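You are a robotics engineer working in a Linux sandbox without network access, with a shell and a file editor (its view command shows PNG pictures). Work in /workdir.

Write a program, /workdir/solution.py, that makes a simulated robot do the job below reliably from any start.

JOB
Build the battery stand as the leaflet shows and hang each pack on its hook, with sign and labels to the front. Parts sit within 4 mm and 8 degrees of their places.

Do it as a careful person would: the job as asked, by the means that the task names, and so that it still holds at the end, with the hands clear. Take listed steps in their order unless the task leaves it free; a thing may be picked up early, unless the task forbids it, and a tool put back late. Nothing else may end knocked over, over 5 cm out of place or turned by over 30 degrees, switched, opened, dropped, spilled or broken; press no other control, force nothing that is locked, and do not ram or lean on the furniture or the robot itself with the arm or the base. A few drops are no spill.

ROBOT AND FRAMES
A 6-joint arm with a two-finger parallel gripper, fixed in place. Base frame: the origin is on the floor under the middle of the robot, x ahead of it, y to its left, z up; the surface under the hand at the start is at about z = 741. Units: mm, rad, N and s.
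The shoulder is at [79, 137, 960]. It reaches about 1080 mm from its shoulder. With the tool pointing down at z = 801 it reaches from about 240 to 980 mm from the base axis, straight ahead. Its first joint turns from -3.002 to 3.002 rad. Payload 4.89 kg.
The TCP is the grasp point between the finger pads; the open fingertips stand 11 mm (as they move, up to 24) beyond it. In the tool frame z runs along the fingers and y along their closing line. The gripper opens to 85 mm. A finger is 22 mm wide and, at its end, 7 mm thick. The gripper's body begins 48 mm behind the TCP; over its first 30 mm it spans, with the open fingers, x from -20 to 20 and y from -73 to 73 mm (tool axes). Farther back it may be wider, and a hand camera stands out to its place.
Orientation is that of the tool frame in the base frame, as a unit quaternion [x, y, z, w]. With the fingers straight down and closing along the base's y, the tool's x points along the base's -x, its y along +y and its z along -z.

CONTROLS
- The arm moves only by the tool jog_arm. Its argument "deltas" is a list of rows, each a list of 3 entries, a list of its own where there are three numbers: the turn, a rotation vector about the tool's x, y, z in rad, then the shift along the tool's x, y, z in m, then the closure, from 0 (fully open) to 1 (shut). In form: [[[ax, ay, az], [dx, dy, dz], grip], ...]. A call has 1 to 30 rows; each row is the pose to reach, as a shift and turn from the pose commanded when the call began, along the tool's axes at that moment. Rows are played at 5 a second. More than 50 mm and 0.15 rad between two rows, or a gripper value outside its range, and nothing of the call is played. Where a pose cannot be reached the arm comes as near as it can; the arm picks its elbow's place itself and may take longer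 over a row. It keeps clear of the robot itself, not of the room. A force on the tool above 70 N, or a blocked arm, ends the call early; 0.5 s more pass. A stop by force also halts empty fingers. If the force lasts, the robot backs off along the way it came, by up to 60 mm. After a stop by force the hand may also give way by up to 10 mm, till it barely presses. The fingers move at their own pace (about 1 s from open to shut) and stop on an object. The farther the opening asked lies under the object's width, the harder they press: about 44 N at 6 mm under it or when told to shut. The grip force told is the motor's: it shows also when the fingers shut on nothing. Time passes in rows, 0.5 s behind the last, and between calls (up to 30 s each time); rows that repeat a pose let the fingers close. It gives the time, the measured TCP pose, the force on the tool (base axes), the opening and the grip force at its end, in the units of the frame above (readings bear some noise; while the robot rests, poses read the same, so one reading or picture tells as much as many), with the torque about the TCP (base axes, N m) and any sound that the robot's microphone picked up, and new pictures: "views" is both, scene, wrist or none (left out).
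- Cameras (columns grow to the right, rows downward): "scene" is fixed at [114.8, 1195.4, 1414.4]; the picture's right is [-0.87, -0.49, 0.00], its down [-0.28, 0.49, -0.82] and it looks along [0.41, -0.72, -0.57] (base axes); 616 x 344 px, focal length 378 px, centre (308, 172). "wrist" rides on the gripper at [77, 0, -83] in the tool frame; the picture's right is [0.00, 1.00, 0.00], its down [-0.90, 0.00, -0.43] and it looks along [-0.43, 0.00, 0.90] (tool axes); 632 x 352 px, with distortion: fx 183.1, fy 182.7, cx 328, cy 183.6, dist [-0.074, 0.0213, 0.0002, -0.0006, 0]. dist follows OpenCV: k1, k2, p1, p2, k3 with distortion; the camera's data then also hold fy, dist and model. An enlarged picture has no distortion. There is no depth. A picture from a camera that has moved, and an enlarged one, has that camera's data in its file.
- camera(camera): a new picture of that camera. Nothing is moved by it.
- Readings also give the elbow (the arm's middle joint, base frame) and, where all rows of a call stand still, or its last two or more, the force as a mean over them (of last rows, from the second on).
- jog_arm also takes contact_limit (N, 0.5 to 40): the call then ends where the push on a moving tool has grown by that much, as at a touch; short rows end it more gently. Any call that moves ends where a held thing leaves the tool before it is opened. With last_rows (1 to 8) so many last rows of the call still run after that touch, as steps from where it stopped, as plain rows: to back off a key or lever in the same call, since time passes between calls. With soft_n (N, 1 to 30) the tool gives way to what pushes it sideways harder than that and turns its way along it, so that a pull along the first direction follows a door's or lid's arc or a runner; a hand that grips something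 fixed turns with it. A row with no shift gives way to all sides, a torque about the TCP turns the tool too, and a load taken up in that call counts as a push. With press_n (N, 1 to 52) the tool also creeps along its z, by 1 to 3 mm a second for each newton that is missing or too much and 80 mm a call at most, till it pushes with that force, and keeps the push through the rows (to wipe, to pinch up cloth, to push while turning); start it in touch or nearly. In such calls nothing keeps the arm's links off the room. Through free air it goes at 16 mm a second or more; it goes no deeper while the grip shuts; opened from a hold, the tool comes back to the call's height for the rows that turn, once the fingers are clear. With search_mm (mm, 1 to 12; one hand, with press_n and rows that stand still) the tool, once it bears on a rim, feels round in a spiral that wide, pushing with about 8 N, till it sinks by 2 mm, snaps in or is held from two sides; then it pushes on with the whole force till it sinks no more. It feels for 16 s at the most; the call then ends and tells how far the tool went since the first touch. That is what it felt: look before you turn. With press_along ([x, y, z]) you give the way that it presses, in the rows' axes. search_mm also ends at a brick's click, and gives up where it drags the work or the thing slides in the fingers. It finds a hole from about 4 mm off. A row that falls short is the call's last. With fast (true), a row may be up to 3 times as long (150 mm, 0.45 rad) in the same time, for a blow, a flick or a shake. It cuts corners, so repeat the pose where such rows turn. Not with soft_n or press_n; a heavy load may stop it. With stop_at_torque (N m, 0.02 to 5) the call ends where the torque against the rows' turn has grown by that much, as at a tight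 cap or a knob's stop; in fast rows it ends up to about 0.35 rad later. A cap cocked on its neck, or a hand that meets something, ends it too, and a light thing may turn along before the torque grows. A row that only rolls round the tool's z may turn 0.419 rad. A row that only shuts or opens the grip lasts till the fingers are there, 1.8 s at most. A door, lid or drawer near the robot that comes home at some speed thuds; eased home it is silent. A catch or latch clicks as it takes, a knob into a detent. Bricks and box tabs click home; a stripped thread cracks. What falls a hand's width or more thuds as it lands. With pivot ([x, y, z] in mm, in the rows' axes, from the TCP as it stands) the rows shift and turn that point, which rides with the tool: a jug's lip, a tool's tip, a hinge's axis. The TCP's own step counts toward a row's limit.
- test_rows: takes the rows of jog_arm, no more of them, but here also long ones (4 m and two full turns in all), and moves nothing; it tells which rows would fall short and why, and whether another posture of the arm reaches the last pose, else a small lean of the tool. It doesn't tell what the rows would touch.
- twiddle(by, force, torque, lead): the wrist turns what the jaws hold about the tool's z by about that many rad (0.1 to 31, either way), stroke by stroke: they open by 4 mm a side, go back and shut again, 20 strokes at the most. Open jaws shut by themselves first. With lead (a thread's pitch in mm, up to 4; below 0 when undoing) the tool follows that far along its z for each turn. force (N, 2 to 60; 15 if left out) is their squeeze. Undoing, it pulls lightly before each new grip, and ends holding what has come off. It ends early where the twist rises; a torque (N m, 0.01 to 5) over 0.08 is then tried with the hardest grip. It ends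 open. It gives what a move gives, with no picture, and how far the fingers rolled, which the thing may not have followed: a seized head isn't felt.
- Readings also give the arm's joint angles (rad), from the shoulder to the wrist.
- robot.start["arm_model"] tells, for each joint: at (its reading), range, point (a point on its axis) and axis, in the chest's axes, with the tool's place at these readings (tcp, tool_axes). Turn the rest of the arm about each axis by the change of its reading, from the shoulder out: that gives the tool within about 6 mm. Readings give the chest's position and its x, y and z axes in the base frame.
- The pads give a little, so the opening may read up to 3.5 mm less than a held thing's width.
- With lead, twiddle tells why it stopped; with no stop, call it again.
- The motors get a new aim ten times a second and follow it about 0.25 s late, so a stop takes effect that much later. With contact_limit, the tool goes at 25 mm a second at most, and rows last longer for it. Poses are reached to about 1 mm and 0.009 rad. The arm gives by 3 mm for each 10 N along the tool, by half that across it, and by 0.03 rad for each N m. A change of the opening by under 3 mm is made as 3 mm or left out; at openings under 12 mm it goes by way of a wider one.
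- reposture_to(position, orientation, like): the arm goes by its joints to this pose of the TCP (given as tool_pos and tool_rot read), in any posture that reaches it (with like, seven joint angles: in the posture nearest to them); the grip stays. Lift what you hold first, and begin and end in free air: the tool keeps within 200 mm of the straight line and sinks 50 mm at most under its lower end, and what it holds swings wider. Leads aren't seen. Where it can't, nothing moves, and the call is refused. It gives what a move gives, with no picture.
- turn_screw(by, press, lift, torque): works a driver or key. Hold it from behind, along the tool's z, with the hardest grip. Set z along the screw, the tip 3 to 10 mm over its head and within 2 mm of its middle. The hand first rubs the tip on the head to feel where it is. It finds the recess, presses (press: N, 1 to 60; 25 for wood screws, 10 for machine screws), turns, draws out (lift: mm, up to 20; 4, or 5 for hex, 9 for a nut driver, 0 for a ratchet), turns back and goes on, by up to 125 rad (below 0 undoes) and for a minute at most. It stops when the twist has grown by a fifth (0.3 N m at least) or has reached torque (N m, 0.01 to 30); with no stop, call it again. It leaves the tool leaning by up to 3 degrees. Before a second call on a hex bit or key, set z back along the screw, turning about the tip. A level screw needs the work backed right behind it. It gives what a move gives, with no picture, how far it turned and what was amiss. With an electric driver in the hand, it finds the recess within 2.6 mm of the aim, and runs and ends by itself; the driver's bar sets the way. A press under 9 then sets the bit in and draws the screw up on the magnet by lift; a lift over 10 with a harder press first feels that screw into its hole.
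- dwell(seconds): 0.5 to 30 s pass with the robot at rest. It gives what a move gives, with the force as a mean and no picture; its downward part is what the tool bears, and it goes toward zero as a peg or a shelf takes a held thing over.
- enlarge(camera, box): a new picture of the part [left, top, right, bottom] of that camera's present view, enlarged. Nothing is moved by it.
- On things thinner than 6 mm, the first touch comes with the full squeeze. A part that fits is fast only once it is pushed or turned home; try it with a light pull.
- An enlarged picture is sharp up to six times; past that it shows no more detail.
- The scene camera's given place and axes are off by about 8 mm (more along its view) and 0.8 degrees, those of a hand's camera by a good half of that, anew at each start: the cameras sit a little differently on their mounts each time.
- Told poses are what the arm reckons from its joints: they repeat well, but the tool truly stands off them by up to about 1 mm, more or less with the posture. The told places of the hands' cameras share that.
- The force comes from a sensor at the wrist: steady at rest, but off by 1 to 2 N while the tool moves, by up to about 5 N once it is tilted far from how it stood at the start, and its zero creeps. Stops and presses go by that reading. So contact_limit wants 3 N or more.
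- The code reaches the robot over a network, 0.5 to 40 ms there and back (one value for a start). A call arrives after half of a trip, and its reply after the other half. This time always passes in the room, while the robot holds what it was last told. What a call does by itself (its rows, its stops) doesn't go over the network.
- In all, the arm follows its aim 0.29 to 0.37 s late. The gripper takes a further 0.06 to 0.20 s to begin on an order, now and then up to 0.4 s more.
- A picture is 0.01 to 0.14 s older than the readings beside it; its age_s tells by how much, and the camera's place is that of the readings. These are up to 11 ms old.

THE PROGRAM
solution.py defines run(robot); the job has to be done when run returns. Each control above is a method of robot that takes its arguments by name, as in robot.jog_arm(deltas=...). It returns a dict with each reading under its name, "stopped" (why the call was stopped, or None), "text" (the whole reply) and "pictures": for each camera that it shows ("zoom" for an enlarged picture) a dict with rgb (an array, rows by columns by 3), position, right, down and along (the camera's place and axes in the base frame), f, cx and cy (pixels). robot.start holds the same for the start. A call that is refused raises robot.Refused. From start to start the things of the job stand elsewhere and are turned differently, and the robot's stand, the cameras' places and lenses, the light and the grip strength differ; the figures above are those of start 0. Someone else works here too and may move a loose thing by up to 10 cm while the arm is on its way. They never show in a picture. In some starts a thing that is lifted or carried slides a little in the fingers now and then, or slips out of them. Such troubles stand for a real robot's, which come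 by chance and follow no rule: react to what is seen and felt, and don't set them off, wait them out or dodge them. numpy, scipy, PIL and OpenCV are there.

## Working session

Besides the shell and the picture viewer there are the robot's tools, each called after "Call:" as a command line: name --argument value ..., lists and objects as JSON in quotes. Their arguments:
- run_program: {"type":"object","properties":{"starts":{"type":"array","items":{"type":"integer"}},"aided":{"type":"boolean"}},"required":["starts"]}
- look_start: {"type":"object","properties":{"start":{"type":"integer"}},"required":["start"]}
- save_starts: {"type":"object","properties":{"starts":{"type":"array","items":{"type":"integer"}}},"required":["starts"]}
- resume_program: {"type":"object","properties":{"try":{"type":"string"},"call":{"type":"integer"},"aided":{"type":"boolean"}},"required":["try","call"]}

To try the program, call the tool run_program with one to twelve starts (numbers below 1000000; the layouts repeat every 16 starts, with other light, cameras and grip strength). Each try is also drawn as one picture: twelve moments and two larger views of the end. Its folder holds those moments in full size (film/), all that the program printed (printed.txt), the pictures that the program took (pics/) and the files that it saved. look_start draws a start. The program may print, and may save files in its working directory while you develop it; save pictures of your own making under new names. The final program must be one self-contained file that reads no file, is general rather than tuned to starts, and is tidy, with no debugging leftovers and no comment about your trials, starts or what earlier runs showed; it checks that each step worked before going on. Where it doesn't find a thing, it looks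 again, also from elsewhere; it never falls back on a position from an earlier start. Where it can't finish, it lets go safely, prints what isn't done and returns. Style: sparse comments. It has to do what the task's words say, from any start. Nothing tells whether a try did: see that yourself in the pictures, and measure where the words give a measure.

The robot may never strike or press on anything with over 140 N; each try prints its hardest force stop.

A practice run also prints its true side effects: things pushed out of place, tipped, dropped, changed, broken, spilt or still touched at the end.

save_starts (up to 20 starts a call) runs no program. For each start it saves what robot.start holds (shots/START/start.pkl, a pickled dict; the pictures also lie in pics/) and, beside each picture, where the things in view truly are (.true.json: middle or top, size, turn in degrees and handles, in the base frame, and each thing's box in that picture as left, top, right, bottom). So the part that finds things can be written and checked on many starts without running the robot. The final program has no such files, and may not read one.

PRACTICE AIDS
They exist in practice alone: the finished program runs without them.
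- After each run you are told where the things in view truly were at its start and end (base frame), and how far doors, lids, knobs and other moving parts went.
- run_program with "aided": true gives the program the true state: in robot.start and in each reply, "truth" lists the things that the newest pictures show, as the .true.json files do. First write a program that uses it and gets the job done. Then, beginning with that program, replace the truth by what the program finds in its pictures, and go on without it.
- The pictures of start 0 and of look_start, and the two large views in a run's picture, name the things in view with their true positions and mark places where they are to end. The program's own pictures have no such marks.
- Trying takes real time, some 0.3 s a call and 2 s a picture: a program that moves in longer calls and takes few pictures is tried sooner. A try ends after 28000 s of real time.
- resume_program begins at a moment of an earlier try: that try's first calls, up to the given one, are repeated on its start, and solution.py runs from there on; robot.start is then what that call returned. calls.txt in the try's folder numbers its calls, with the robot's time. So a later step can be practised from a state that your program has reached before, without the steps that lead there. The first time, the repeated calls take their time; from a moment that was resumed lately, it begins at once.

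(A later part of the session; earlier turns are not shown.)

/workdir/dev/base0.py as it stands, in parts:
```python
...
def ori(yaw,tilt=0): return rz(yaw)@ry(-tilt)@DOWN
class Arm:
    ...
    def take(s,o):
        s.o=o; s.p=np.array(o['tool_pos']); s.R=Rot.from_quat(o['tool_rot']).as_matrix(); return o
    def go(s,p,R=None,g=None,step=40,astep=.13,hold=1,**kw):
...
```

```bash
cd /workdir; cat > dev/tab.py <<'E'
import json,glob,sys,pickle, numpy as np
def things(s):
    out=[]
    for c in('scene','wrist'):
        for t in json.load(open(f'shots/{s}/pics/000_{c}.true.json'))['things']:
            if not any(t['name']==o['name'] and t['centre']==o['centre'] for o in out): out.append(t)
    return out
if __name__=='__main__':
  for s in sorted((int(x.split('/')[1]) for x in glob.glob('shots/*')),key=lambda s:(s%16,s)):
    T=things(s); d=pickle.load(open(f'shots/{s}/start.pkl','rb'))
    g=lambda n:[t for t in T if t['name']==n]
    f=lambda t:'%d,%d,%d/%d'%(*t['centre'],t['yaw'])+('T%d'%t['tilt'] if t['tilt']>2 else '')
    print(s,'L',g('stand foot')[0]['size'][0],'foot',f(g('stand foot')[0]),'bar',*[f(t) for t in g('cross bar')],'sign',*[f(t) for t in g('header sign')],'post',*[int(t['yaw']) for t in g('forked post')],'hk',*{int(t['yaw']) for t in g('display hook')+g('battery pack')},'leaf',*[f(t) for t in g('stand leaflet')],'maxtilt',max(t['tilt'] for t in T), d['pictures']['scene']['position'].round(-1))
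E
python3 dev/tab.py
```

```text
0 L 230.0 foot 438,508,764/0 bar 431,728,761/-91 sign 489,727,780/-91 post -91 -91 hk -86 leaf maxtilt 1 [ 110. 1200. 1410.]
16 L 230.0 foot 438,508,764/0 bar 431,728,761/-91 sign 489,727,780/-91 post -91 -91 hk -86 leaf maxtilt 1 [  30. 1030. 1570.]
32 L 230.0 foot 438,508,764/0 bar 431,728,761/-91 sign 489,727,780/-91 post -91 -91 hk -86 leaf maxtilt 1 [-110. 1010. 1470.]
1 L 238.0 foot 496,434,760/-50 bar 545,723,756/-101 sign 604,711,776/-101 post -101 -101 hk -94 leaf maxtilt 1 [ 100. 1380. 1850.]
17 L 238.0 foot 496,434,760/-50 bar 545,723,756/-101 sign 604,711,776/-101 post -101 -101 hk -94 leaf maxtilt 1 [ -50. 1370. 1760.]
2 L 240.0 foot 546,248,756/132 bar 588,397,745/175 sign 625,541,773/-98 post -98 -98 hk -88 leaf maxtilt 1 [ 330.  880. 1580.]
18 L 240.0 foot 546,248,756/132 bar 588,397,745/175 sign 625,541,773/-98 post -98 -98 hk -88 leaf maxtilt 1 [ 400.  930. 1560.]
34 L 240.0 foot 546,248,756/132 bar 588,397,745/175 sign 625,541,773/-98 post -98 -98 hk -88 leaf maxtilt 1 [ 200.  900. 1520.]
3 L 235.0 foot 565,221,754/129 bar 379,446,751/-47 sign 423,486,771/-47 post -47 -47 hk -47 leaf 559,668,863/-49 maxtilt 1 [ 620. -560. 1410.]
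19 L 235.0 foot 565,221,754/129 bar 379,446,751/-47 sign 423,486,771/-47 post -47 -47 hk -47 leaf maxtilt 1 [-270.  510. 1390.]
4 L 243.0 foot 412,454,766/-58 bar 207,668,762/-47 sign 252,710,783/-47 post -47 -47 hk -44 leaf maxtilt 1 [ 660. -270. 1430.]
20 L 243.0 foot 412,454,766/-58 bar 207,668,762/-47 sign 252,710,783/-47 post -47 -47 hk -44 leaf maxtilt 1 [-170.  450. 1660.]
5 L 230.0 foot 529,340,756/80 bar 469,620,753/-87 sign 528,624,772/-87 post -87 -87 hk -89 leaf maxtilt 1 [  90. -270. 1420.]
21 L 230.0 foot 528,340,756/80 bar 469,620,753/-86 sign 527,624,772/-86 post -86 -86 hk -89 leaf 742,574,865/-89 maxtilt 1 [ 100.  950. 1450.]
6 L 237.0 foot 663,211,766/23 bar 677,484,763/-86 sign 737,488,783/-86 post -86 -86 hk -94 leaf maxtilt 1 [   0. -420. 1860.]
22 L 237.0 foot 663,211,766/23 bar 677,484,763/-86 sign 737,488,783/-86 post -86 -86 hk -94 leaf maxtilt 1 [ 240. 1260. 1670.]
7 L 226.0 foot 603,443,754/20 bar 559,685,750/-87 sign 616,688,769/-87 post -87 -87 hk -88 leaf maxtilt 1 [ 140. 1120. 1470.]
23 L 226.0 foot 603,443,754/20 bar 559,685,750/-87 sign 616,688,769/-87 post -87 -87 hk -88 leaf maxtilt 1 [ 220. 1090. 1590.]
8 L 227.0 foot 216,609,766/51 bar 7,810,763/-48 sign 50,848,782/-48 post -48 -48 hk -53 leaf maxtilt 1 [-540.  940. 1530.]
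24 L 227.0 foot 216,609,766/51 bar 7,810,763/-48 sign 50,848,782/-48 post -48 -48 hk -53 leaf maxtilt 1 [-450.  870. 1650.]
9 L 228.0 foot 470,-357,770/-122 bar 673,-152,767/-134 sign 715,-192,786/-134 post -134 -134 hk -136 leaf maxtilt 1 [ 820.  730. 1670.]
25 L 228.0 foot 470,-357,770/-122 bar 673,-152,767/-134 sign 715,-192,786/-134 post -134 -134 hk -136 leaf maxtilt 1 [ 510.  530. 1950.]
10 L 233.0 foot 483,360,773/-41 bar 423,663,769/-94 sign 482,660,789/-94 post -94 -94 hk -92 leaf maxtilt 1 [ -30.  980. 1500.]
26 L 233.0 foot 483,360,773/-41 bar 423,663,769/-94 sign 482,659,789/-94 post -94 -94 hk -92 leaf maxtilt 1 [ -40. -250. 1400.]
11 L 227.0 foot 582,237,760/33 bar 631,513,757/85 sign 704,525,776/-96 post -96 -96 hk -101 leaf maxtilt 1 [  90. 1510. 2020.]
27 L 227.0 foot 582,237,760/33 bar 631,513,757/85 sign 704,525,776/-96 post -96 -96 hk -101 leaf maxtilt 1 [ 200. 1130. 1860.]
43 L 227.0 foot 582,237,760/33 bar 631,513,757/85 sign 704,525,776/-96 post -96 -96 hk -101 leaf maxtilt 1 [ 240. 1360. 1700.]
12 L 244.0 foot 542,322,761/83 bar 532,601,758/-91 sign 594,600,778/-91 post -91 -91 hk -86 leaf maxtilt 1 [  30.  760. 1630.]
28 L 244.0 foot 542,322,761/83 bar 532,601,758/-91 sign 594,600,778/-91 post -91 -91 hk -86 leaf maxtilt 1 [-290. 1040. 1670.]
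13 L 229.0 foot 617,316,754/176 bar 592,558,751/69 sign 634,581,770/-106 post -106 -106 hk -99 leaf maxtilt 1 [ 290. 1130. 1940.]
29 L 229.0 foot 617,316,754/176 bar 592,558,751/69 sign 634,581,770/-106 post -106 -106 hk -99 leaf maxtilt 1 [ 160.  850. 1630.]
45 L 229.0 foot 617,316,754/176 bar 592,558,751/69 sign 634,581,770/-106 post -106 -106 hk -99 leaf maxtilt 1 [ 310.  940. 1640.]
14 L 228.0 foot 553,426,766/26 bar 466,732,763/-87 sign 524,735,782/-87 post -87 -87 hk -87 leaf maxtilt 1 [ 140. 1010. 1610.]
30 L 228.0 foot 553,426,766/26 bar 466,732,763/-87 sign 524,735,782/-87 post -87 -87 hk -87 leaf maxtilt 1 [ 210.  990. 1660.]
15 L 238.0 foot 436,507,765/167 bar 432,748,761/-84 sign 492,755,781/-84 post -84 -84 hk -92 leaf maxtilt 1 [  60.  990. 1620.]
31 L 238.0 foot 436,507,765/167 bar 432,748,761/-84 sign 492,755,781/-84 post -84 -84 hk -92 leaf maxtilt 1 [ 180. 1200. 1460.]
```

```bash
cd /workdir; cat > tmp/t.py <<'E'
import sys; sys.path.insert(0,'dev')
from tab import *
from PIL import Image
import cv2
ims=[]
acc={}
for s in range(16):
    d=pickle.load(open(f'shots/{s}/start.pkl','rb'))
    ims.append(d['pictures']['wrist']['rgb'])
    T=things(s); g=lambda n:[t for t in T if t['name']==n]
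    k=(g('stand foot')[0]['size'][0]+g('cross bar')[0]['size'][0])/(244+242)
    z0=g('stand foot')[0]['foot_top_z'][0]
    for t in T: acc.setdefault(t['name'],[]).append(np.r_[np.array(t['size'])/k,(np.array(t['foot_top_z'])-z0)/k])
    def rel(a,b):
        y=np.radians(a['yaw']); v=np.array(b['centre'])-a['centre']; return np.array([abs(v[0]*np.cos(y)+v[1]*np.sin(y)),-v[0]*np.sin(y)+v[1]*np.cos(y)])/k
    for n in('forked post','cross bar','frame parts board','stand leaflet'):
        for t in g(n):
            if n!='cross bar' or s not in(2,11,13): acc.setdefault('rel sign '+n,[]).append(rel(g('header sign')[0],t))
    for b in g('hook and battery board'):
        for n in('display hook','battery pack'):
            for t in g(n):
                r=rel(b,t)
                if r[0]>20: acc.setdefault('rel board '+n,[]).append(r)
for n,v in acc.items(): print(n,np.mean(v,0).round(1),np.std(v,0).round(1))
Image.fromarray(np.vstack([np.hstack(ims[i*3:i*3+3]) for i in range(3)])).resize((1422,792)).save('tmp/a.png')
E
python3 tmp/t.py
```

```text
stand foot [243.9 116.1  50.1   0.   50.1] [0.2 0.3 0.3 0.  0.5]
forked post [ 16.1  16.1 175.    8.  183. ] [0.2 0.2 0.3 0.5 0.5]
cross bar [242.1  11.6  26.9   7.6  34.5] [0.2 0.3 0.3 2.  2.1]
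header sign [216.1   9.9  68.    8.   75.9] [0.3 0.3 0.3 0.5 0.6]
display hook [16.1 66.4 27.9 21.  50.2] [0.2 0.3 0.2 0.5 0.5]
battery pack [ 48.1  16.1  92.1   8.  100. ] [0.3 0.2 0.3 0.5 0.5]
hook and battery board [ 2.400e+02  1.801e+02  4.200e+01 -1.000e-01  4.180e+01] [0.2 0.3 0.2 0.3 0.4]
rel sign forked post [50.1 59.9] [0.4 0.5]
rel sign cross bar [  0.4 -61.9] [0.4 0.3]
rel board display hook [ 78.  -41.2] [0.7 0.6]
rel board battery pack [78.  54.9] [0.6 0.7]
frame parts board [270.4 170.1  36.1   0.   36.1] [0.4 0.2 0.4 0.  0.4]
stand leaflet [436.2 200.4 275.2   0.  276.2] [0. 0. 0. 0. 0.]
rel sign frame parts board [0. 0.] [0. 0.]
rel sign stand leaflet [ 41.9 232.2] [0. 0.]
```

View /workdir/tmp/a.png

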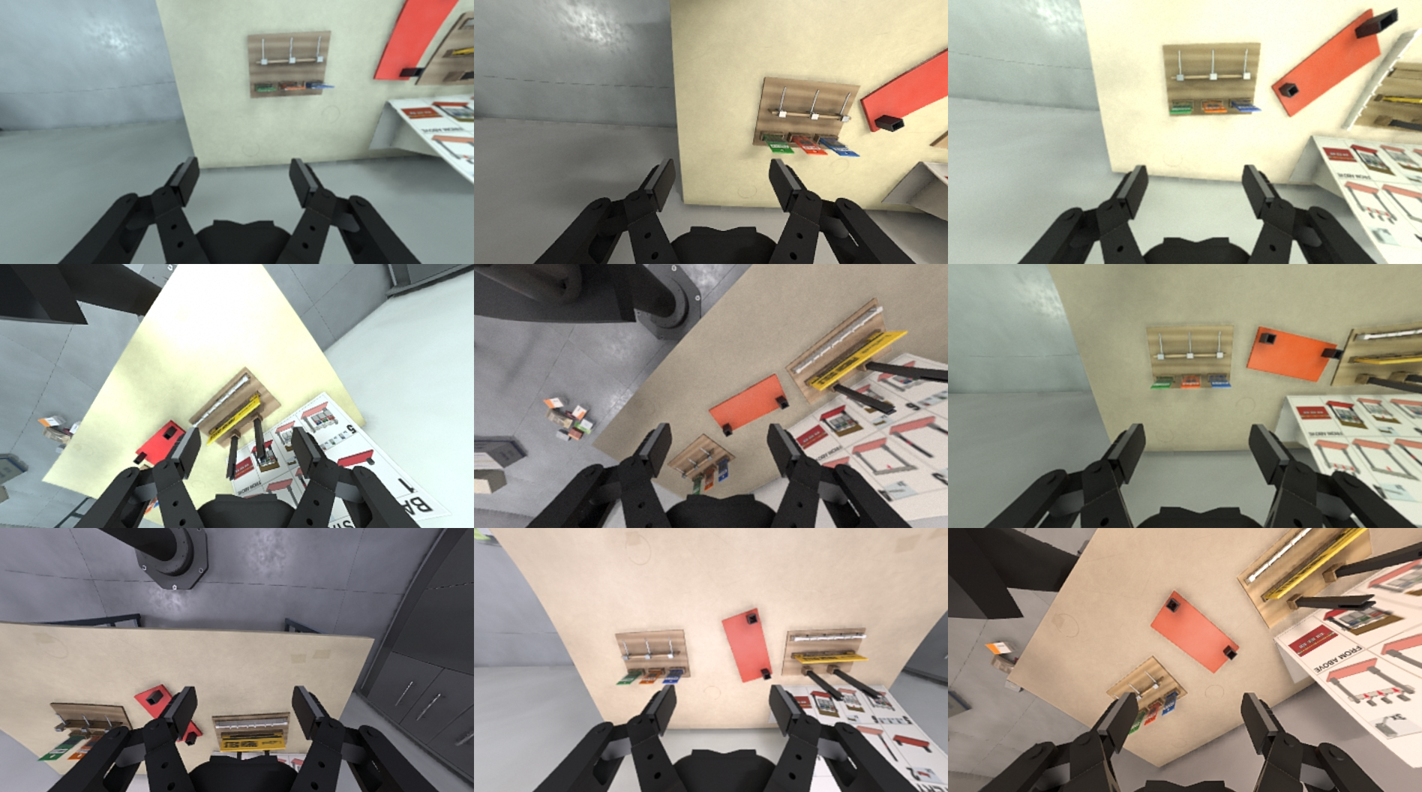

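```bash
cd /workdir; cat dev/base0.py > solution.py; cat >> solution.py <<'E'
def run(robot):
    a=Arm(robot)
    P=np.array([480,400,950.]); R=ori(20,10)
    a.go(P,R)
    def raw(d,w=(0,0,0),n=1,**kw):
        p0,R0=a.p,a.R
        o=a.take(robot.jog_arm(deltas=[[list(w),[x/1000 for x in d],0]]*n,**kw))
        print('raw',d,w,kw,'moved',(R0.T@(a.p-p0)).round(2),Rot.from_matrix(R0.T@a.R).as_rotvec().round(4),o['contact_force'],o['clock'])
    raw([0,0,0]);raw([0,0,0],n=3)
    for i in range(4): a.go(P,R,hold=0)
    for i in range(6): raw([.3,0,0])
    for i in range(6): raw([-.3,0,0])
    for i in range(4): raw([0,.5,0])
    for i in range(4): raw([0,0,0],(0,.003,0))
    for i in range(4): raw([0,0,3],contact_limit=5)
    for i in range(3): raw([0,0,-3])
    for k in range(2):
        P=P+[30,40,-20]
        for i in range(4): a.go(P,R,hold=0)
    print(robot.test_rows(deltas=[[[0,0,0],[-.1,0,0],0],[[0,0,0],[-.6,0,0],0]]))
    print(robot.test_rows(deltas=[[[0,0,0],[-.1,0,0],0]]))
    for g in (.1,.2,.3,.4,.5,.6,.7,.8,.9,1,.9,.8,.7,0):
        o=robot.jog_arm(deltas=[[[0,0,0],[0,0,0],g]]); print(g,o['grip_width'],o['gripper_force'],o['clock'])
E
```

```text
(no output)
```

Call:
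run_program --starts '[12]' --aided true

```text
start 12: the program ran to its end; ended at 55 s after 58 calls; force stops 0; side effects: none; picture: runs/006_start12/film.png
truly, at the start (base frame, mm): stand foot middle [542.0, 322.0, 761.0], turned 83.0 degrees; forked post middle [654.0, 649.0, 832.0], turned -91.0 degrees; forked post middle [653.0, 549.0, 832.0], turned -91.0 degrees; cross bar middle [532.0, 601.0, 758.0], turned -91.0 degrees; header sign middle [594.0, 600.0, 778.0], turned -91.0 degrees; display hook middle [546.0, 89.0, 772.0], turned -86.0 degrees; battery pack middle [647.0, 17.0, 790.0], turned -86.0 degrees; display hook middle [551.0, 11.0, 772.0], turned -86.0 degrees; battery pack middle [652.0, -61.0, 790.0], turned -86.0 degrees; display hook middle [556.0, -67.0, 772.0], turned -86.0 degrees; battery pack middle [642.0, 95.0, 790.0], turned -86.0 degrees; hook and battery board middle [592.0, 14.0, 757.0], turned -86.0 degrees
truly, at the end (base frame, mm): stand foot middle [542.0, 322.0, 761.0], turned 83.0 degrees; forked post middle [654.0, 649.0, 832.0], turned -91.0 degrees; forked post middle [653.0, 549.0, 832.0], turned -91.0 degrees; cross bar middle [532.0, 601.0, 758.0], turned -91.0 degrees; header sign middle [594.0, 600.0, 778.0], turned -91.0 degrees; display hook middle [546.0, 89.0, 772.0], turned -86.0 degrees; battery pack middle [647.0, 17.0, 790.0], turned -86.0 degrees; display hook middle [551.0, 11.0, 772.0], turned -86.0 degrees; battery pack middle [652.0, -61.0, 790.0], turned -86.0 degrees; display hook middle [556.0, -67.0, 772.0], turned -86.0 degrees; battery pack middle [642.0, 95.0, 790.0], turned -86.0 degrees; frame parts board middle [594.0, 600.0, 754.0], turned -91.0 degrees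; stand leaflet middle [813.0, 634.0, 869.0], turned -87.0 degrees
arts board', 'centre': [594.0, 600.0, 754.0], 'size': [270.0, 170.0, 36.0], 'yaw': -91.0, 'tilt': 0, 'foot_top_z': [736.0, 772.0]}, {'name': 'stand leaflet', 'centre': [813.0, 634.0, 869.0], 'size': [420.0, 193.0, 265.0], 'yaw': -87.0, 'tilt': 0, 'foot_top_z': [736.0, 1002.0]}], 'pictures': {}}
{'stopped': None, 'text': 'every row is in reach', 'every row is in reach': '', 'truth': [{'name': 'stand foot', 'centre': [542.0, 322.0, 761.0], 'size': [244.0, 116.0, 50.0], 'yaw': 83.0, 'tilt': 0, 'foot_top_z': [736.0, 786.0]}, {'name': 'forked post', 'centre': [654.0, 649.0, 832.0], 'size': [16.0, 16.0, 175.0], 'yaw': -91.0, 'tilt': 0, 'foot_top_z': [744.0, 919.0]}, {'name': 'forked post', 'centre': [653.0, 549.0, 832.0], 'size': [16.0, 16.0, 175.0], 'yaw': -91.0, 'tilt': 0, 'foot_top_z': [744.0, 919.0]}, {'name': 'cross bar', 'centre': [532.0, 601.0, 758.0], 'size': [242.0, 12.0, 27.0], 'yaw': -91.0, 'tilt': 0, 'foot_top_z': [744.0, 771.0]}, {'name': 'header sign', 'centre': [594.0, 600.0, 778.0], 'size': [216.0, 10.0, 68.0], 'yaw': -91.0, 'tilt': 0, 'foot_top_z': [744.0, 812.0]}, {'name': 'display hook', 'centre': [546.0, 89.0, 772.0], 'size': [16.0, 66.0, 28.0], 'yaw': -86.0, 'tilt': 1, 'foot_top_z': [757.0, 787.0]}, {'name': 'battery pack', 'centre': [647.0, 17.0, 790.0], 'size': [48.0, 16.0, 92.0], 'yaw': -86.0, 'tilt': 0, 'foot_top_z': [744.0, 836.0]}, {'name': 'display hook', 'centre': [551.0, 11.0, 772.0], 'size': [16.0, 66.0, 28.0], 'yaw': -86.0, 'tilt': 1, 'foot_top_z': [757.0, 787.0]}, {'name': 'battery pack', 'centre': [652.0, -61.0, 790.0], 'size': [48.0, 16.0, 92.0], 'yaw': -86.0, 'tilt': 0, 'foot_top_z': [744.0, 836.0]}, {'name': 'display hook', 'centre': [556.0, -67.0, 772.0], 'size': [16.0, 66.0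, 28.0], 'yaw': -86.0, 'tilt': 1, 'foot_top_z': [757.0, 787.0]}, {'name': 'battery pack', 'centre': [642.0, 95.0, 790.0], 'size': [48.0, 16.0, 92.0], 'yaw': -86.0, 'tilt': 0, 'foot_top_z': [744.0, 836.0]}, {'name': 'frame parts board', 'centre': [594.0, 600.0, 754.0], 'size': [270.0, 170.0, 36.0], 'yaw': -91.0, 'tilt': 0, 'foot_top_z': [736.0, 772.0]}, {'name': 'stand leaflet', 'centre': [813.0, 634.0, 869.0], 'size': [420.0, 193.0, 265.0], 'yaw': -87.0, 'tilt': 0, 'foot_top_z': [736.0, 1002.0]}], 'pictures': {}}
0.1 77.2 0.1 39.5
0.2 68.3 0.1 40.5
0.3 59.2 0.0 41.6
0.4 51.3 0.0 42.7
0.5 42.2 0.0 43.9
0.6 34.0 0.1 45.0
0.7 25.2 0.2 46.0
0.8 17.3 0.1 47.3
0.9 8.5 0.1 48.8
1 0.0 19.7 49.8
0.9 8.2 0.0 51.1
0.8 16.7 0.1 52.4
0.7 25.8 0.0 53.4
0 85.3 0.0 55.1
```

```bash
cd /workdir; d=$(ls -d runs/* | tail -1); head -32 $d/printed.txt
```

```text
go [480. 400. 950.] err [-0.4  0.8 -0.4] [-0.04  0.2  -0.11] F [-0.6, 0.0, 1.2] M [0.01, -0.08, -0.03] w 85.3 None t 2.3
raw [0, 0, 0] (0, 0, 0) {} moved [-0.06 -0.22 -0.19] [-0.002  -0.0003  0.0002] [-0.3, 0.0, 1.2] 3.1
raw [0, 0, 0] (0, 0, 0) {} moved [0. 0. 0.] [0. 0. 0.] [-0.4, 0.0, 0.9] 4.4
go [480. 400. 950.] err [-0.2 -0.6  0. ] [ 0.07  0.22 -0.1 ] F [-0.7, 0.4, 0.6] M [-0.05, -0.12, -0.03] w 85.3 None t 5.3
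go [480. 400. 950.] err [0.3 0.  0.1] [-0.37 -0.21  0.44] F [-1.1, 0.3, 0.3] M [-0.01, -0.15, -0.02] w 85.3 None t 6.1
go [480. 400. 950.] err [0.2 0.  0. ] [ 0.48 -0.05 -0.19] F [-0.7, 0.5, 0.4] M [-0.05, -0.1, -0.04] w 85.3 None t 7.0
go [480. 400. 950.] err [0.3 0.  0.1] [-0.32 -0.19 -0.14] F [-1.0, 0.8, 0.6] M [-0.12, -0.1, -0.07] w 85.3 None t 7.8
raw [0.3, 0, 0] (0, 0, 0) {} moved [0.08 0.13 0.09] [-0.0021 -0.0003 -0.0018] [-0.8, 1.0, 0.4] 8.7
raw [0.3, 0, 0] (0, 0, 0) {} moved [ 1.24  0.03 -0.22] [ 0.0002 -0.      0.002 ] [-1.4, 1.0, 0.2] 9.6
raw [0.3, 0, 0] (0, 0, 0) {} moved [-0.13  0.06  0.02] [0. 0. 0.] [-1.1, 0.9, 0.4] 10.4
raw [0.3, 0, 0] (0, 0, 0) {} moved [0. 0. 0.] [0. 0. 0.] [-1.3, 1.0, 0.2] 11.3
raw [0.3, 0, 0] (0, 0, 0) {} moved [0. 0. 0.] [0. 0. 0.] [-1.3, 1.0, 0.3] 12.2
raw [0.3, 0, 0] (0, 0, 0) {} moved [ 1.03 -0.48 -0.08] [0. 0. 0.] [-0.4, 0.6, 0.8] 13.0
raw [-0.3, 0, 0] (0, 0, 0) {} moved [0. 0. 0.] [0. 0. 0.] [-0.5, 0.8, 0.7] 13.9
raw [-0.3, 0, 0] (0, 0, 0) {} moved [-1.01  0.48  0.18] [0. 0. 0.] [-0.8, 0.5, 0.3] 14.7
raw [-0.3, 0, 0] (0, 0, 0) {} moved [ 0.13 -0.06 -0.02] [0. 0. 0.] [-0.6, 0.4, 0.2] 15.6
raw [-0.3, 0, 0] (0, 0, 0) {} moved [0. 0. 0.] [0. 0. 0.] [-0.6, 0.4, 0.4] 16.5
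raw [-0.3, 0, 0] (0, 0, 0) {} moved [0. 0. 0.] [0. 0. 0.] [-0.8, 0.7, 0.4] 17.3
raw [-0.3, 0, 0] (0, 0, 0) {} moved [-1.03 -0.06  0.18] [0. 0. 0.] [-1.0, 0.7, 0.2] 18.2
raw [0, 0.5, 0] (0, 0, 0) {} moved [ 0.09  0.03 -0.02] [0. 0. 0.] [-1.1, 0.5, 0.3] 19.0
raw [0, 0.5, 0] (0, 0, 0) {} moved [ 0.49  0.93 -0.19] [0. 0. 0.] [-1.0, 0.1, 0.5] 19.9
raw [0, 0.5, 0] (0, 0, 0) {} moved [-0.7   0.49  0.12] [0. 0. 0.] [-0.6, 0.3, -0.1] 20.8
raw [0, 0.5, 0] (0, 0, 0) {} moved [ 0.68  0.78 -0.02] [0. 0. 0.] [-0.6, 0.0, 0.4] 21.6
raw [0, 0, 0] (0, 0.003, 0) {} moved [0. 0. 0.] [0. 0. 0.] [-0.7, 0.1, 0.7] 22.5
raw [0, 0, 0] (0, 0.003, 0) {} moved [0. 0. 0.] [0. 0. 0.] [-0.6, 0.0, 0.4] 23.4
raw [0, 0, 0] (0, 0.003, 0) {} moved [-0.24  0.03 -0.06] [-0.0001  0.0123  0.0003] [-0.2, 0.3, -0.3] 24.2
raw [0, 0, 0] (0, 0.003, 0) {} moved [0.02 0.   0.1 ] [0. 0. 0.] [-0.4, 0.5, -0.2] 25.1
raw [0, 0, 3] (0, 0, 0) {'contact_limit': 5} moved [0.31 0.07 2.68] [0. 0. 0.] [-0.4, 0.1, 0.1] 25.9
raw [0, 0, 3] (0, 0, 0) {'contact_limit': 5} moved [-0.73 -0.33  3.26] [0. 0. 0.] [-0.3, 0.9, 0.1] 26.8
raw [0, 0, 3] (0, 0, 0) {'contact_limit': 5} moved [0.29 0.04 3.09] [0. 0. 0.] [-0.6, 0.6, -0.1] 27.7
raw [0, 0, 3] (0, 0, 0) {'contact_limit': 5} moved [-0.01  0.47  2.94] [0. 0. 0.] [-0.5, 0.2, 0.1] 28.5
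raw [0, 0, -3] (0, 0, 0) {} moved [-0.46 -0.01 -2.76] [0. 0. 0.] [-1.1, 0.4, -0.3] 29.4
```

```bash
cd /workdir; mkdir -p src; cat > src/a_geom.py <<'E'
"""Builds the battery stand from its leaflet. Lengths are in mm, angles in rad."""
import itertools

import cv2
import numpy as np
from scipy import ndimage
from scipy.spatial.transform import Rotation

X, Y, Z = np.eye(3)
DEG = np.pi / 180


class Trouble(Exception):
    """A step that did not work out."""


# ---------------------------------------------------------------- geometry

def pose(at=(0, 0, 0), rot=None):
    T = np.eye(4)
    T[:3, 3] = at
    if rot is not None:
        T[:3, :3] = rot
    return T


def shift(x=0, y=0, z=0):
    return pose((x, y, z))


def turn(vector):
    return pose(rot=cv2.Rodrigues(np.array(vector, float))[0])


def turn_of(T):
    return Rotation.from_matrix(T[:3, :3]).as_rotvec()


def inv(T):
    return pose(-T[:3, :3].T @ T[:3, 3], T[:3, :3].T)


def apply(T, points):
    return np.asarray(points, float) @ T[:3, :3].T + T[:3, 3]


def norm(v):
    return np.linalg.norm(v, axis=-1)


def unit(v):
    return v / np.maximum(norm(v), 1e-9)[..., None]


def wrap(angle):
    return (angle + np.pi) % (2 * np.pi) - np.pi


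def heading(v):
    return np.arctan2(v[1], v[0])


def upright(at, yaw):
    return pose(at) @ turn(Z * yaw)


def swing(a, b):
    """The shortest turn from direction a to direction b, as a rotation vector."""
    axis = np.cross(a, b)
    return unit(axis) * np.arctan2(norm(axis), a @ b)


def hand(at, yaw, tilt=0.0):
    """A tool pose whose camera faces yaw and whose fingers lean that way by tilt."""
    return upright(at, yaw) @ turn(Y * (np.pi - tilt))

E
cat > src/b_arm.py <<'E'

# ---------------------------------------------------------------- the arm

class Chain:
    """The arm's kinematics, for choosing poses that it can reach."""

    def __init__(self, start):
        model = start["arm_model"]
        chest = pose(start["chest position"], np.array(start["chest axes"]).T)
        used = [i for i, axis in enumerate(model["axis"]) if any(axis)]
        self.home = np.array(model["at"])[used]
        self.range = np.array(model["range"])[used]
        self.points = apply(chest, np.array(model["point"])[used])
        self.axes = unit(np.array(model["axis"])[used] @ chest[:3, :3].T)
        self.tool = pose(start["tool_pos"], Rotation.from_quat(start["tool_rot"]).as_matrix())

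    def forward(self, q):
        R, t = np.eye(3), np.zeros(3)
        axes, points = [], []
        for axis, point, angle in zip(self.axes, self.points, q - self.home):
            axes.append(R @ axis)
            points.append(R @ point + t)
            R = R @ cv2.Rodrigues(axis * angle)[0]
            t = points[-1] - R @ point
        T = pose(t, R) @ self.tool
        return T, np.hstack([np.cross(axes, T[:3, 3] - np.array(points)) / 300, axes]).T

    def bearing(self, point):
        return heading(point - self.points[0])

    def joints(self, T, margin=0.25):
        """Joint angles for a tool pose in the starting posture, or None."""
        q = self.home.copy()
        q[0] += wrap(self.bearing(T[:3, 3]) - self.bearing(self.tool[:3, 3]))
        q[5] += heading(self.forward(q)[0][:3, :3].T @ T[:3, 0])
        for _ in range(20):
            now, jacobian = self.forward(q)
            error = np.r_[(T - now)[:3, 3] / 300, turn_of(T @ inv(now))]
            if norm(error) < 2e-3:
                q[5] = wrap(q[5])
                room = np.minimum(q - self.range[:, 0], self.range[:, 1] - q)
                good = room[:5].min() > margin and room[5] > margin / 3 and abs(np.sin(q[4])) > 0.4
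                return q if good else None
            step = np.linalg.solve(jacobian.T @ jacobian + 1e-3 * np.eye(6), jacobian.T @ error)
            q += step / max(1, norm(step) / 0.6)
        return None

    def line(self, A, B, step=40.0, angle=0.13):
        """Poses on the straight way from A to B, rolling the way that the wrist allows."""
        leans = [swing(-Z, T[:3, 2]) for T in (A, B)]
        yaws = [heading(-(turn(-lean) @ T)[:3, 0]) for lean, T in zip(leans, (A, B))]
        roll = wrap(yaws[1] - yaws[0])
        if abs(roll) > 0.15 or norm((B - A)[:3, 3]) > 60:
            qa, qb = self.joints(A, -0.1), self.joints(B, -0.1)
            if qa is not None and qb is not None:
                allowed = (qb[0] - qa[0]) - (qb[5] - qa[5])
                roll = allowed + wrap(roll - allowed)
        sweep = np.hypot(roll, norm(leans[1] - leans[0])) * 1.1
        count = int(np.ceil(max(norm((B - A)[:3, 3]) / step, sweep / angle, 1)))
        return [pose(A[:3, 3] + k * (B - A)[:3, 3]) @ turn(leans[0] + k * (leans[1] - leans[0]))
                @ hand((0, 0, 0), yaws[0] + k * roll) for k in np.arange(1, count + 1) / count]


class Arm:
    """Moves the tool through poses given in the base frame."""

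    def __init__(self, robot):
        self.robot = robot
        self.chain = Chain(robot.start)
        self.closure = 0.0
        self.read(robot.start)
        self.aim = self.tool.copy()

    def read(self, reply):
        self.reply = reply
        self.tool = pose(reply["tool_pos"], Rotation.from_quat(reply["tool_rot"]).as_matrix())
        self.width = reply["grip_width"]
        self.force = np.array(reply["contact_force"])

    def play(self, poses, **options):
        """Runs through the poses; returns why it was stopped, or None."""
        for first in range(0, len(poses), 30):
            chunk = poses[first:first + 30]
            steps = [inv(self.aim) @ T for T in chunk]
            rows = [[turn_of(D).tolist(), (D[:3, 3] / 1000).tolist(), self.closure] for D in steps]
            self.read(self.robot.jog_arm(deltas=rows, **options))
            self.aim = chunk[-1].copy()
            if self.reply["stopped"] or norm((self.aim - self.tool)[:3, 3]) > 12:
                self.aim = self.tool.copy()
                return self.reply["stopped"] or "fell short"
        return None

    def move(self, T, step=40.0, **options):
        return self.play(self.chain.line(self.aim, T, step), **options)

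    def grip(self, width):
        self.closure = float(np.clip(1 - width / 85, 0, 1))
        self.play([self.aim])

E
cat > dev/collect.py <<'E'
CAM=pose((77,0,-83),np.array([[0,1,0],[-.9027,0,-.4303],[-.4303,0,.9027]]).T)
def run(robot):
    import pickle
    a=Arm(robot); D=[]
    def zoom(tag,box):
        o=robot.enlarge(camera='wrist',box=[float(b) for b in box]); D.append((tag,a.tool.copy(),a.width,o['pictures']['zoom'],box)); return o
    def zoomat(tag,pts):
        q=apply(inv(a.tool@CAM),pts); n=q[:,:2]/q[:,2:]; r2=(n**2).sum(1)[:,None]
        uv=n*(1-.074*r2+.0213*r2*r2)*183+[328,183.6]
        lo=np.maximum(uv.min(0)-8,0); hi=np.minimum(uv.max(0)+8,[632,352])
        return zoom(tag,[*lo,*hi])
    def view(t,yaw,tilt,dist,off=15):
        H=hand((0,0,0),yaw,tilt*DEG); ray=H[:3,:3]@[-np.sin(off*DEG),0,np.cos(off*DEG)]
        H[:3,3]=t-ray*dist-H[:3,:3]@CAM[:3,3]
        if a.chain.joints(H) is None: return False
        a.play(a.chain.line(a.aim,H)+[H]); return True
    D.append(('raw',a.tool.copy(),a.width,robot.start['pictures']['wrist'],None))
    zoom('fl',[185,190,290,280]); zoom('fr',[366,190,471,280]); zoom('fw',[150,185,506,352])
    T={t['name']:t for t in robot.start['truth']}
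    f=T['stand foot']; c=np.array(f['centre']); F=upright(c,f['yaw']*DEG); b=a.chain.bearing(c)
    corners=apply(F,np.array(list(itertools.product((-.5,.5),repeat=3)))*f['size'])
    H=a.aim.copy(); H[2,3]=max(H[2,3],c[2]+300); a.move(H)
    for yaw,tilt,dist in((0,0,400),(0,25,340),(-80,10,320),(-150,0,320),(-80,-20,320),(0,-15,300),(80,10,320),(150,0,320)):
        if view(c,b+yaw*DEG,tilt,dist):
            o=zoomat('foot',corners)
            T.update({t['name']:t for t in o['truth']})
    s=T['header sign']; S=upright(s['centre'],s['yaw']*DEG)
    view(apply(S,[0,60,0]),(s['yaw']+90)*DEG,15,400) or view(apply(S,[0,60,0]),a.chain.bearing(S[:3,3]),25,400)
    o=robot.camera(camera='wrist'); T.update({t['name']:t for t in o['truth']})
    zoomat('frame',apply(S,list(itertools.product((-135,135),(-85,85),(-40,140)))))
    l=T['stand leaflet']; L=upright(l['centre'],l['yaw']*DEG); print(l)
    for tilt in(15,25,35):
        if view(apply(L,[0,-45,-70]),(l['yaw']+90)*DEG+.5*wrap(a.chain.bearing(L[:3,3])-(l['yaw']+90)*DEG),tilt,330):
            for x0,x1,y1,z1 in((-220,220,100,135),(-210,0,-10,-10),(0,210,-10,-10)):
                zoomat('leaf',apply(L,[[x0,-96,-132],[x1,-96,-132],[x0,y1,z1],[x1,y1,z1]]))
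            break
    pickle.dump((D,T),open('data.pkl','wb'))
E
cat src/a_geom.py src/b_arm.py dev/collect.py > solution.py; python3 -c "
import pickle,time
from solution import *
for s in range(16):
    d=pickle.load(open(f'shots/{s}/start.pkl','rb')); c=Chain(d); t=time.time(); print(np.round(d['joint angles'],2), c.joints(hand((480,600,1100),0)).round(3),round(time.time()-t,4))
"
```

```text
[-0.14  0.15  0.    1.53  1.68  1.57 -0.14] [0.776 0.568 0.942 1.51  1.571 0.776] 0.002
[-0.36  0.04  0.    1.95  1.98  1.57 -0.36] [0.776 0.568 0.943 1.511 1.57  0.777] 0.0015
[-0.38  0.21  0.    1.62  1.83  1.57 -0.38] [0.776 0.568 0.943 1.512 1.57  0.776] 0.0011
[0.93 0.19 0.   1.67 1.86 1.57 0.93] [0.776 0.568 0.942 1.51  1.572 0.777] 0.001
[ 0.7  -0.22  0.    1.96  1.74  1.57  0.7 ] [0.776 0.569 0.941 1.509 1.572 0.775] 0.0013
[-0.13  0.    0.    1.8   1.8   1.57 -0.12] [0.776 0.567 0.944 1.511 1.571 0.775] 0.0011
[0.72 0.2  0.   1.73 1.92 1.57 0.72] [0.776 0.568 0.942 1.51  1.571 0.777] 0.0011
[0.41 0.22 0.   1.52 1.74 1.57 0.41] [0.776 0.57  0.939 1.508 1.571 0.776] 0.001
[1.12 0.28 0.   1.51 1.79 1.57 1.12] [0.776 0.568 0.942 1.51  1.571 0.776] 0.0011
[-1.51  0.1   0.    1.84  1.94  1.57 -1.51] [0.776 0.568 0.943 1.51  1.571 0.777] 0.001
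[-0.12 -0.1   0.    1.78  1.68  1.57 -0.12] [0.776 0.567 0.943 1.51  1.571 0.776] 0.001
[ 0.25 -0.2   0.    2.03  1.83  1.57  0.25] [0.776 0.569 0.942 1.51  1.57  0.776] 0.0023
[ 0.09 -0.01  0.    1.83  1.82  1.57  0.09] [0.776 0.567 0.944 1.511 1.57  0.776] 0.0011
[0.89 0.17 0.   1.65 1.83 1.57 0.89] [0.776 0.569 0.941 1.509 1.57  0.776] 0.0012
[0.85 0.1  0.   1.81 1.91 1.57 0.85] [0.776 0.567 0.944 1.512 1.57  0.776] 0.0011
[ 0.25 -0.17  0.    2.06  1.89  1.57  0.25] [0.776 0.568 0.941 1.51  1.571 0.776] 0.0037
```

Call:
run_program --starts '[12,1,28,3]' --aided true

```text
start 12: the program ran to its end; ended at 33 s after 27 calls; force stops 0; side effects: none; picture: runs/007_start12/film.png
truly, at the start (base frame, mm): stand foot middle [542.0, 322.0, 761.0], turned 83.0 degrees; forked post middle [654.0, 649.0, 832.0], turned -91.0 degrees; forked post middle [653.0, 549.0, 832.0], turned -91.0 degrees; cross bar middle [532.0, 601.0, 758.0], turned -91.0 degrees; header sign middle [594.0, 600.0, 778.0], turned -91.0 degrees; display hook middle [546.0, 89.0, 772.0], turned -86.0 degrees; battery pack middle [647.0, 17.0, 790.0], turned -86.0 degrees; display hook middle [551.0, 11.0, 772.0], turned -86.0 degrees; battery pack middle [652.0, -61.0, 790.0], turned -86.0 degrees; display hook middle [556.0, -67.0, 772.0], turned -86.0 degrees; battery pack middle [642.0, 95.0, 790.0], turned -86.0 degrees; hook and battery board middle [592.0, 14.0, 757.0], turned -86.0 degrees
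truly, at the end (base frame, mm): stand foot middle [542.0, 322.0, 761.0], turned 83.0 degrees; forked post middle [654.0, 649.0, 832.0], turned -91.0 degrees; forked post middle [653.0, 549.0, 832.0], turned -91.0 degrees; cross bar middle [532.0, 601.0, 758.0], turned -91.0 degrees; header sign middle [594.0, 600.0, 778.0], turned -91.0 degrees; display hook middle [546.0, 89.0, 772.0], turned -86.0 degrees; battery pack middle [647.0, 17.0, 790.0], turned -86.0 degrees; display hook middle [551.0, 11.0, 772.0], turned -86.0 degrees; battery pack middle [652.0, -61.0, 790.0], turned -86.0 degrees; display hook middle [556.0, -67.0, 772.0], turned -86.0 degrees; battery pack middle [642.0, 95.0, 790.0], turned -86.0 degrees; stand leaflet middle [813.0, 634.0, 869.0], turned -87.0 degrees; frame parts board middle [594.0, 600.0, 754.0], turned -91.0 degrees
{'name': 'stand leaflet', 'centre': [813.0, 634.0, 869.0], 'size': [420.0, 193.0, 265.0], 'yaw': -87.0, 'tilt': 0, 'foot_top_z': [736.0, 1002.0]}

start 1: the program ran to its end; ended at 34 s after 27 calls; force stops 0; side effects: none; picture: runs/007_start1/film.png
truly, at the start (base frame, mm): stand foot middle [496.0, 434.0, 760.0], turned -50.0 degrees; forked post middle [671.0, 748.0, 828.0], turned -101.0 degrees; forked post middle [652.0, 652.0, 828.0], turned -101.0 degrees; cross bar middle [545.0, 723.0, 756.0], turned -101.0 degrees; header sign middle [604.0, 711.0, 776.0], turned -101.0 degrees; display hook middle [540.0, 246.0, 770.0], turned -94.0 degrees; battery pack middle [629.0, 165.0, 788.0], turned -94.0 degrees; display hook middle [535.0, 170.0, 770.0], turned -94.0 degrees; battery pack middle [624.0, 89.0, 788.0], turned -94.0 degrees; display hook middle [530.0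, 94.0, 770.0], turned -94.0 degrees; battery pack middle [633.0, 240.0, 788.0], turned -94.0 degrees; hook and battery board middle [575.0, 168.0, 756.0], turned -94.0 degrees
truly, at the end (base frame, mm): stand foot middle [496.0, 434.0, 760.0], turned -50.0 degrees; forked post middle [671.0, 748.0, 828.0], turned -101.0 degrees; forked post middle [652.0, 652.0, 828.0], turned -101.0 degrees; cross bar middle [545.0, 723.0, 756.0], turned -101.0 degrees; header sign middle [604.0, 711.0, 776.0], turned -101.0 degrees; battery pack middle [629.0, 165.0, 788.0], turned -94.0 degrees; display hook middle [535.0, 170.0, 770.0], turned -94.0 degrees; battery pack middle [624.0, 89.0, 788.0], turned -94.0 degrees; display hook middle [530.0, 94.0, 770.0], turned -94.0 degrees; stand leaflet middle [828.0, 781.0, 868.0], turned -95.0 degrees; frame parts board middle [604.0, 711.0, 753.0], turned -101.0 degrees
{'name': 'stand leaflet', 'centre': [828.0, 781.0, 868.0], 'size': [420.0, 193.0, 265.0], 'yaw': -95.0, 'tilt': 0, 'foot_top_z': [735.0, 1001.0]}

start 28: the program ran to its end; ended at 32 s after 27 calls; force stops 0; side effects: none; picture: runs/007_start28/film.png
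truly, at the start (base frame, mm): stand foot middle [542.0, 322.0, 761.0], turned 83.0 degrees; forked post middle [654.0, 649.0, 832.0], turned -91.0 degrees; forked post middle [653.0, 549.0, 832.0], turned -91.0 degrees; cross bar middle [532.0, 601.0, 758.0], turned -91.0 degrees; header sign middle [594.0, 600.0, 778.0], turned -91.0 degrees; display hook middle [546.0, 89.0, 772.0], turned -86.0 degrees; battery pack middle [647.0, 17.0, 790.0], turned -86.0 degrees; display hook middle [551.0, 11.0, 772.0], turned -86.0 degrees; battery pack middle [652.0, -61.0, 790.0], turned -86.0 degrees; display hook middle [556.0, -67.0, 772.0], turned -86.0 degrees; battery pack middle [642.0, 95.0, 790.0], turned -86.0 degrees; hook and battery board middle [592.0, 14.0, 757.0], turned -86.0 degrees
truly, at the end (base frame, mm): stand foot middle [542.0, 322.0, 761.0], turned 83.0 degrees; forked post middle [654.0, 649.0, 832.0], turned -91.0 degrees; forked post middle [653.0, 549.0, 832.0], turned -91.0 degrees; cross bar middle [532.0, 601.0, 758.0], turned -91.0 degrees; header sign middle [594.0, 600.0, 778.0], turned -91.0 degrees; display hook middle [546.0, 89.0, 772.0], turned -86.0 degrees; battery pack middle [647.0, 17.0, 790.0], turned -86.0 degrees; display hook middle [551.0, 11.0, 772.0], turned -86.0 degrees; battery pack middle [652.0, -61.0, 790.0], turned -86.0 degrees; display hook middle [556.0, -67.0, 772.0], turned -86.0 degrees; battery pack middle [642.0, 95.0, 790.0], turned -86.0 degrees; stand leaflet middle [813.0, 634.0, 869.0], turned -87.0 degrees; frame parts board middle [594.0, 600.0, 754.0], turned -91.0 degrees
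{'name': 'stand leaflet', 'centre': [813.0, 634.0, 869.0], 'size': [420.0, 193.0, 265.0], 'yaw': -87.0, 'tilt': 0, 'foot_top_z': [736.0, 1002.0]}

start 3: the program ran to its end; ended at 32 s after 27 calls; force stops 0; side effects: none; picture: runs/007_start3/film.png
truly, at the start (base frame, mm): stand foot middle [565.0, 221.0, 754.0], turned 129.0 degrees; forked post middle [432.0, 561.0, 822.0], turned -47.0 degrees; forked post middle [498.0, 490.0, 822.0], turned -47.0 degrees; cross bar middle [379.0, 446.0, 751.0], turned -47.0 degrees; header sign middle [423.0, 486.0, 771.0], turned -47.0 degrees; display hook middle [731.0, 104.0, 765.0], turned -47.0 degrees; battery pack middle [850.0, 112.0, 782.0], turned -47.0 degrees; display hook middle [782.0, 49.0, 765.0], turned -47.0 degrees; battery pack middle [901.0, 57.0, 782.0], turned -47.0 degrees; display hook middle [833.0, -6.0, 765.0], turned -47.0 degrees; battery pack middle [799.0, 167.0, 782.0], turned -47.0 degrees; frame parts board middle [423.0, 486.0, 748.0], turned -47.0 degrees; stand leaflet middle [559.0, 668.0, 863.0], turned -49.0 degrees
truly, at the end (base frame, mm): stand foot middle [565.0, 221.0, 754.0], turned 129.0 degrees; forked post middle [432.0, 561.0, 822.0], turned -47.0 degrees; forked post middle [498.0, 490.0, 822.0], turned -47.0 degrees; cross bar middle [379.0, 446.0, 751.0], turned -47.0 degrees; header sign middle [423.0, 486.0, 771.0], turned -47.0 degrees; display hook middle [731.0, 104.0, 765.0], turned -47.0 degrees; battery pack middle [850.0, 112.0, 782.0], turned -47.0 degrees; display hook middle [782.0, 49.0, 765.0], turned -47.0 degrees; battery pack middle [901.0, 57.0, 782.0], turned -47.0 degrees; display hook middle [833.0, -6.0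, 765.0], turned -47.0 degrees; battery pack middle [799.0, 167.0, 782.0], turned -47.0 degrees; stand leaflet middle [559.0, 668.0, 863.0], turned -49.0 degrees; frame parts board middle [423.0, 486.0, 748.0], turned -47.0 degrees
{'name': 'stand leaflet', 'centre': [559.0, 668.0, 863.0], 'size': [420.0, 193.0, 265.0], 'yaw': -49.0, 'tilt': 0, 'foot_top_z': [730.0, 996.0]}
```

```bash
cd /workdir; ls runs; ls runs/*_start28
```

```text
002_start1
003_start0
004_start0
006_start12
007_start1
007_start12
007_start28
007_start3
calls.txt
data.pkl
film
film.png
pics
printed.txt
solution.py
```

```bash
cd /workdir; cat > tmp/t.py <<'E'
import pickle, numpy as np
from PIL import Image
rows=[]
for s in (12,28,1,3):
    D,T=pickle.load(open(f'runs/007_start{s}/data.pkl','rb'))
    rows.append(np.hstack([d[3]['rgb'][::-1,::-1] for d in D if d[0]=='leaf']))
    if s==12:
        for d in D: print(d[0],np.round(d[4],1) if d[4] else None,d[3]['f'],d[3]['cx'],d[3]['cy'],d[3]['rgb'].shape)
Image.fromarray(np.vstack(rows)).save('tmp/a.png')
E
python3 tmp/t.py
```

```text
raw None 183.1 328.0 183.6 (352, 632, 3)
fl [185 190 290 280] 674.1 663.3 -23.6 (351, 632, 3)
fr [366 190 471 280] 673.1 -32.3 -24.0 (351, 632, 3)
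fw [150 185 506 352] 304.7 315.1 24.4 (351, 632, 3)
foot [253.2  78.  396.4 213.1] 461.2 324.1 275.6 (351, 632, 3)
foot [239.3  64.2 403.6 207.4] 431.0 332.0 294.0 (351, 632, 3)
foot [244.9  60.5 421.7 219.7] 386.5 303.6 273.0 (351, 632, 3)
foot [253.3  48.9 388.3 230.4] 340.2 329.9 262.4 (351, 632, 3)
foot [239.5  62.  418.2 231.2] 364.4 313.7 253.9 (351, 632, 3)
foot [231.4  53.3 420.2 236.2] 336.1 319.9 251.8 (351, 632, 3)
foot [259.5  49.9 415.4 224.1] 352.5 296.2 271.2 (351, 632, 3)
foot [242.9  92.5 420.3 205.1] 551.8 304.1 284.9 (351, 632, 3)
frame [197.3  63.4 459.1 213.7] 404.6 314.9 281.9 (351, 632, 3)
leaf [114.4  63.7 439.8 324.4] 231.3 384.8 161.8 (351, 632, 3)
leaf [313.2 103.  436.1 220.2] 528.4 175.5 242.3 (351, 632, 3)
leaf [176.3  65.6 344.4 194.4] 469.4 500.5 322.2 (351, 632, 3)
```

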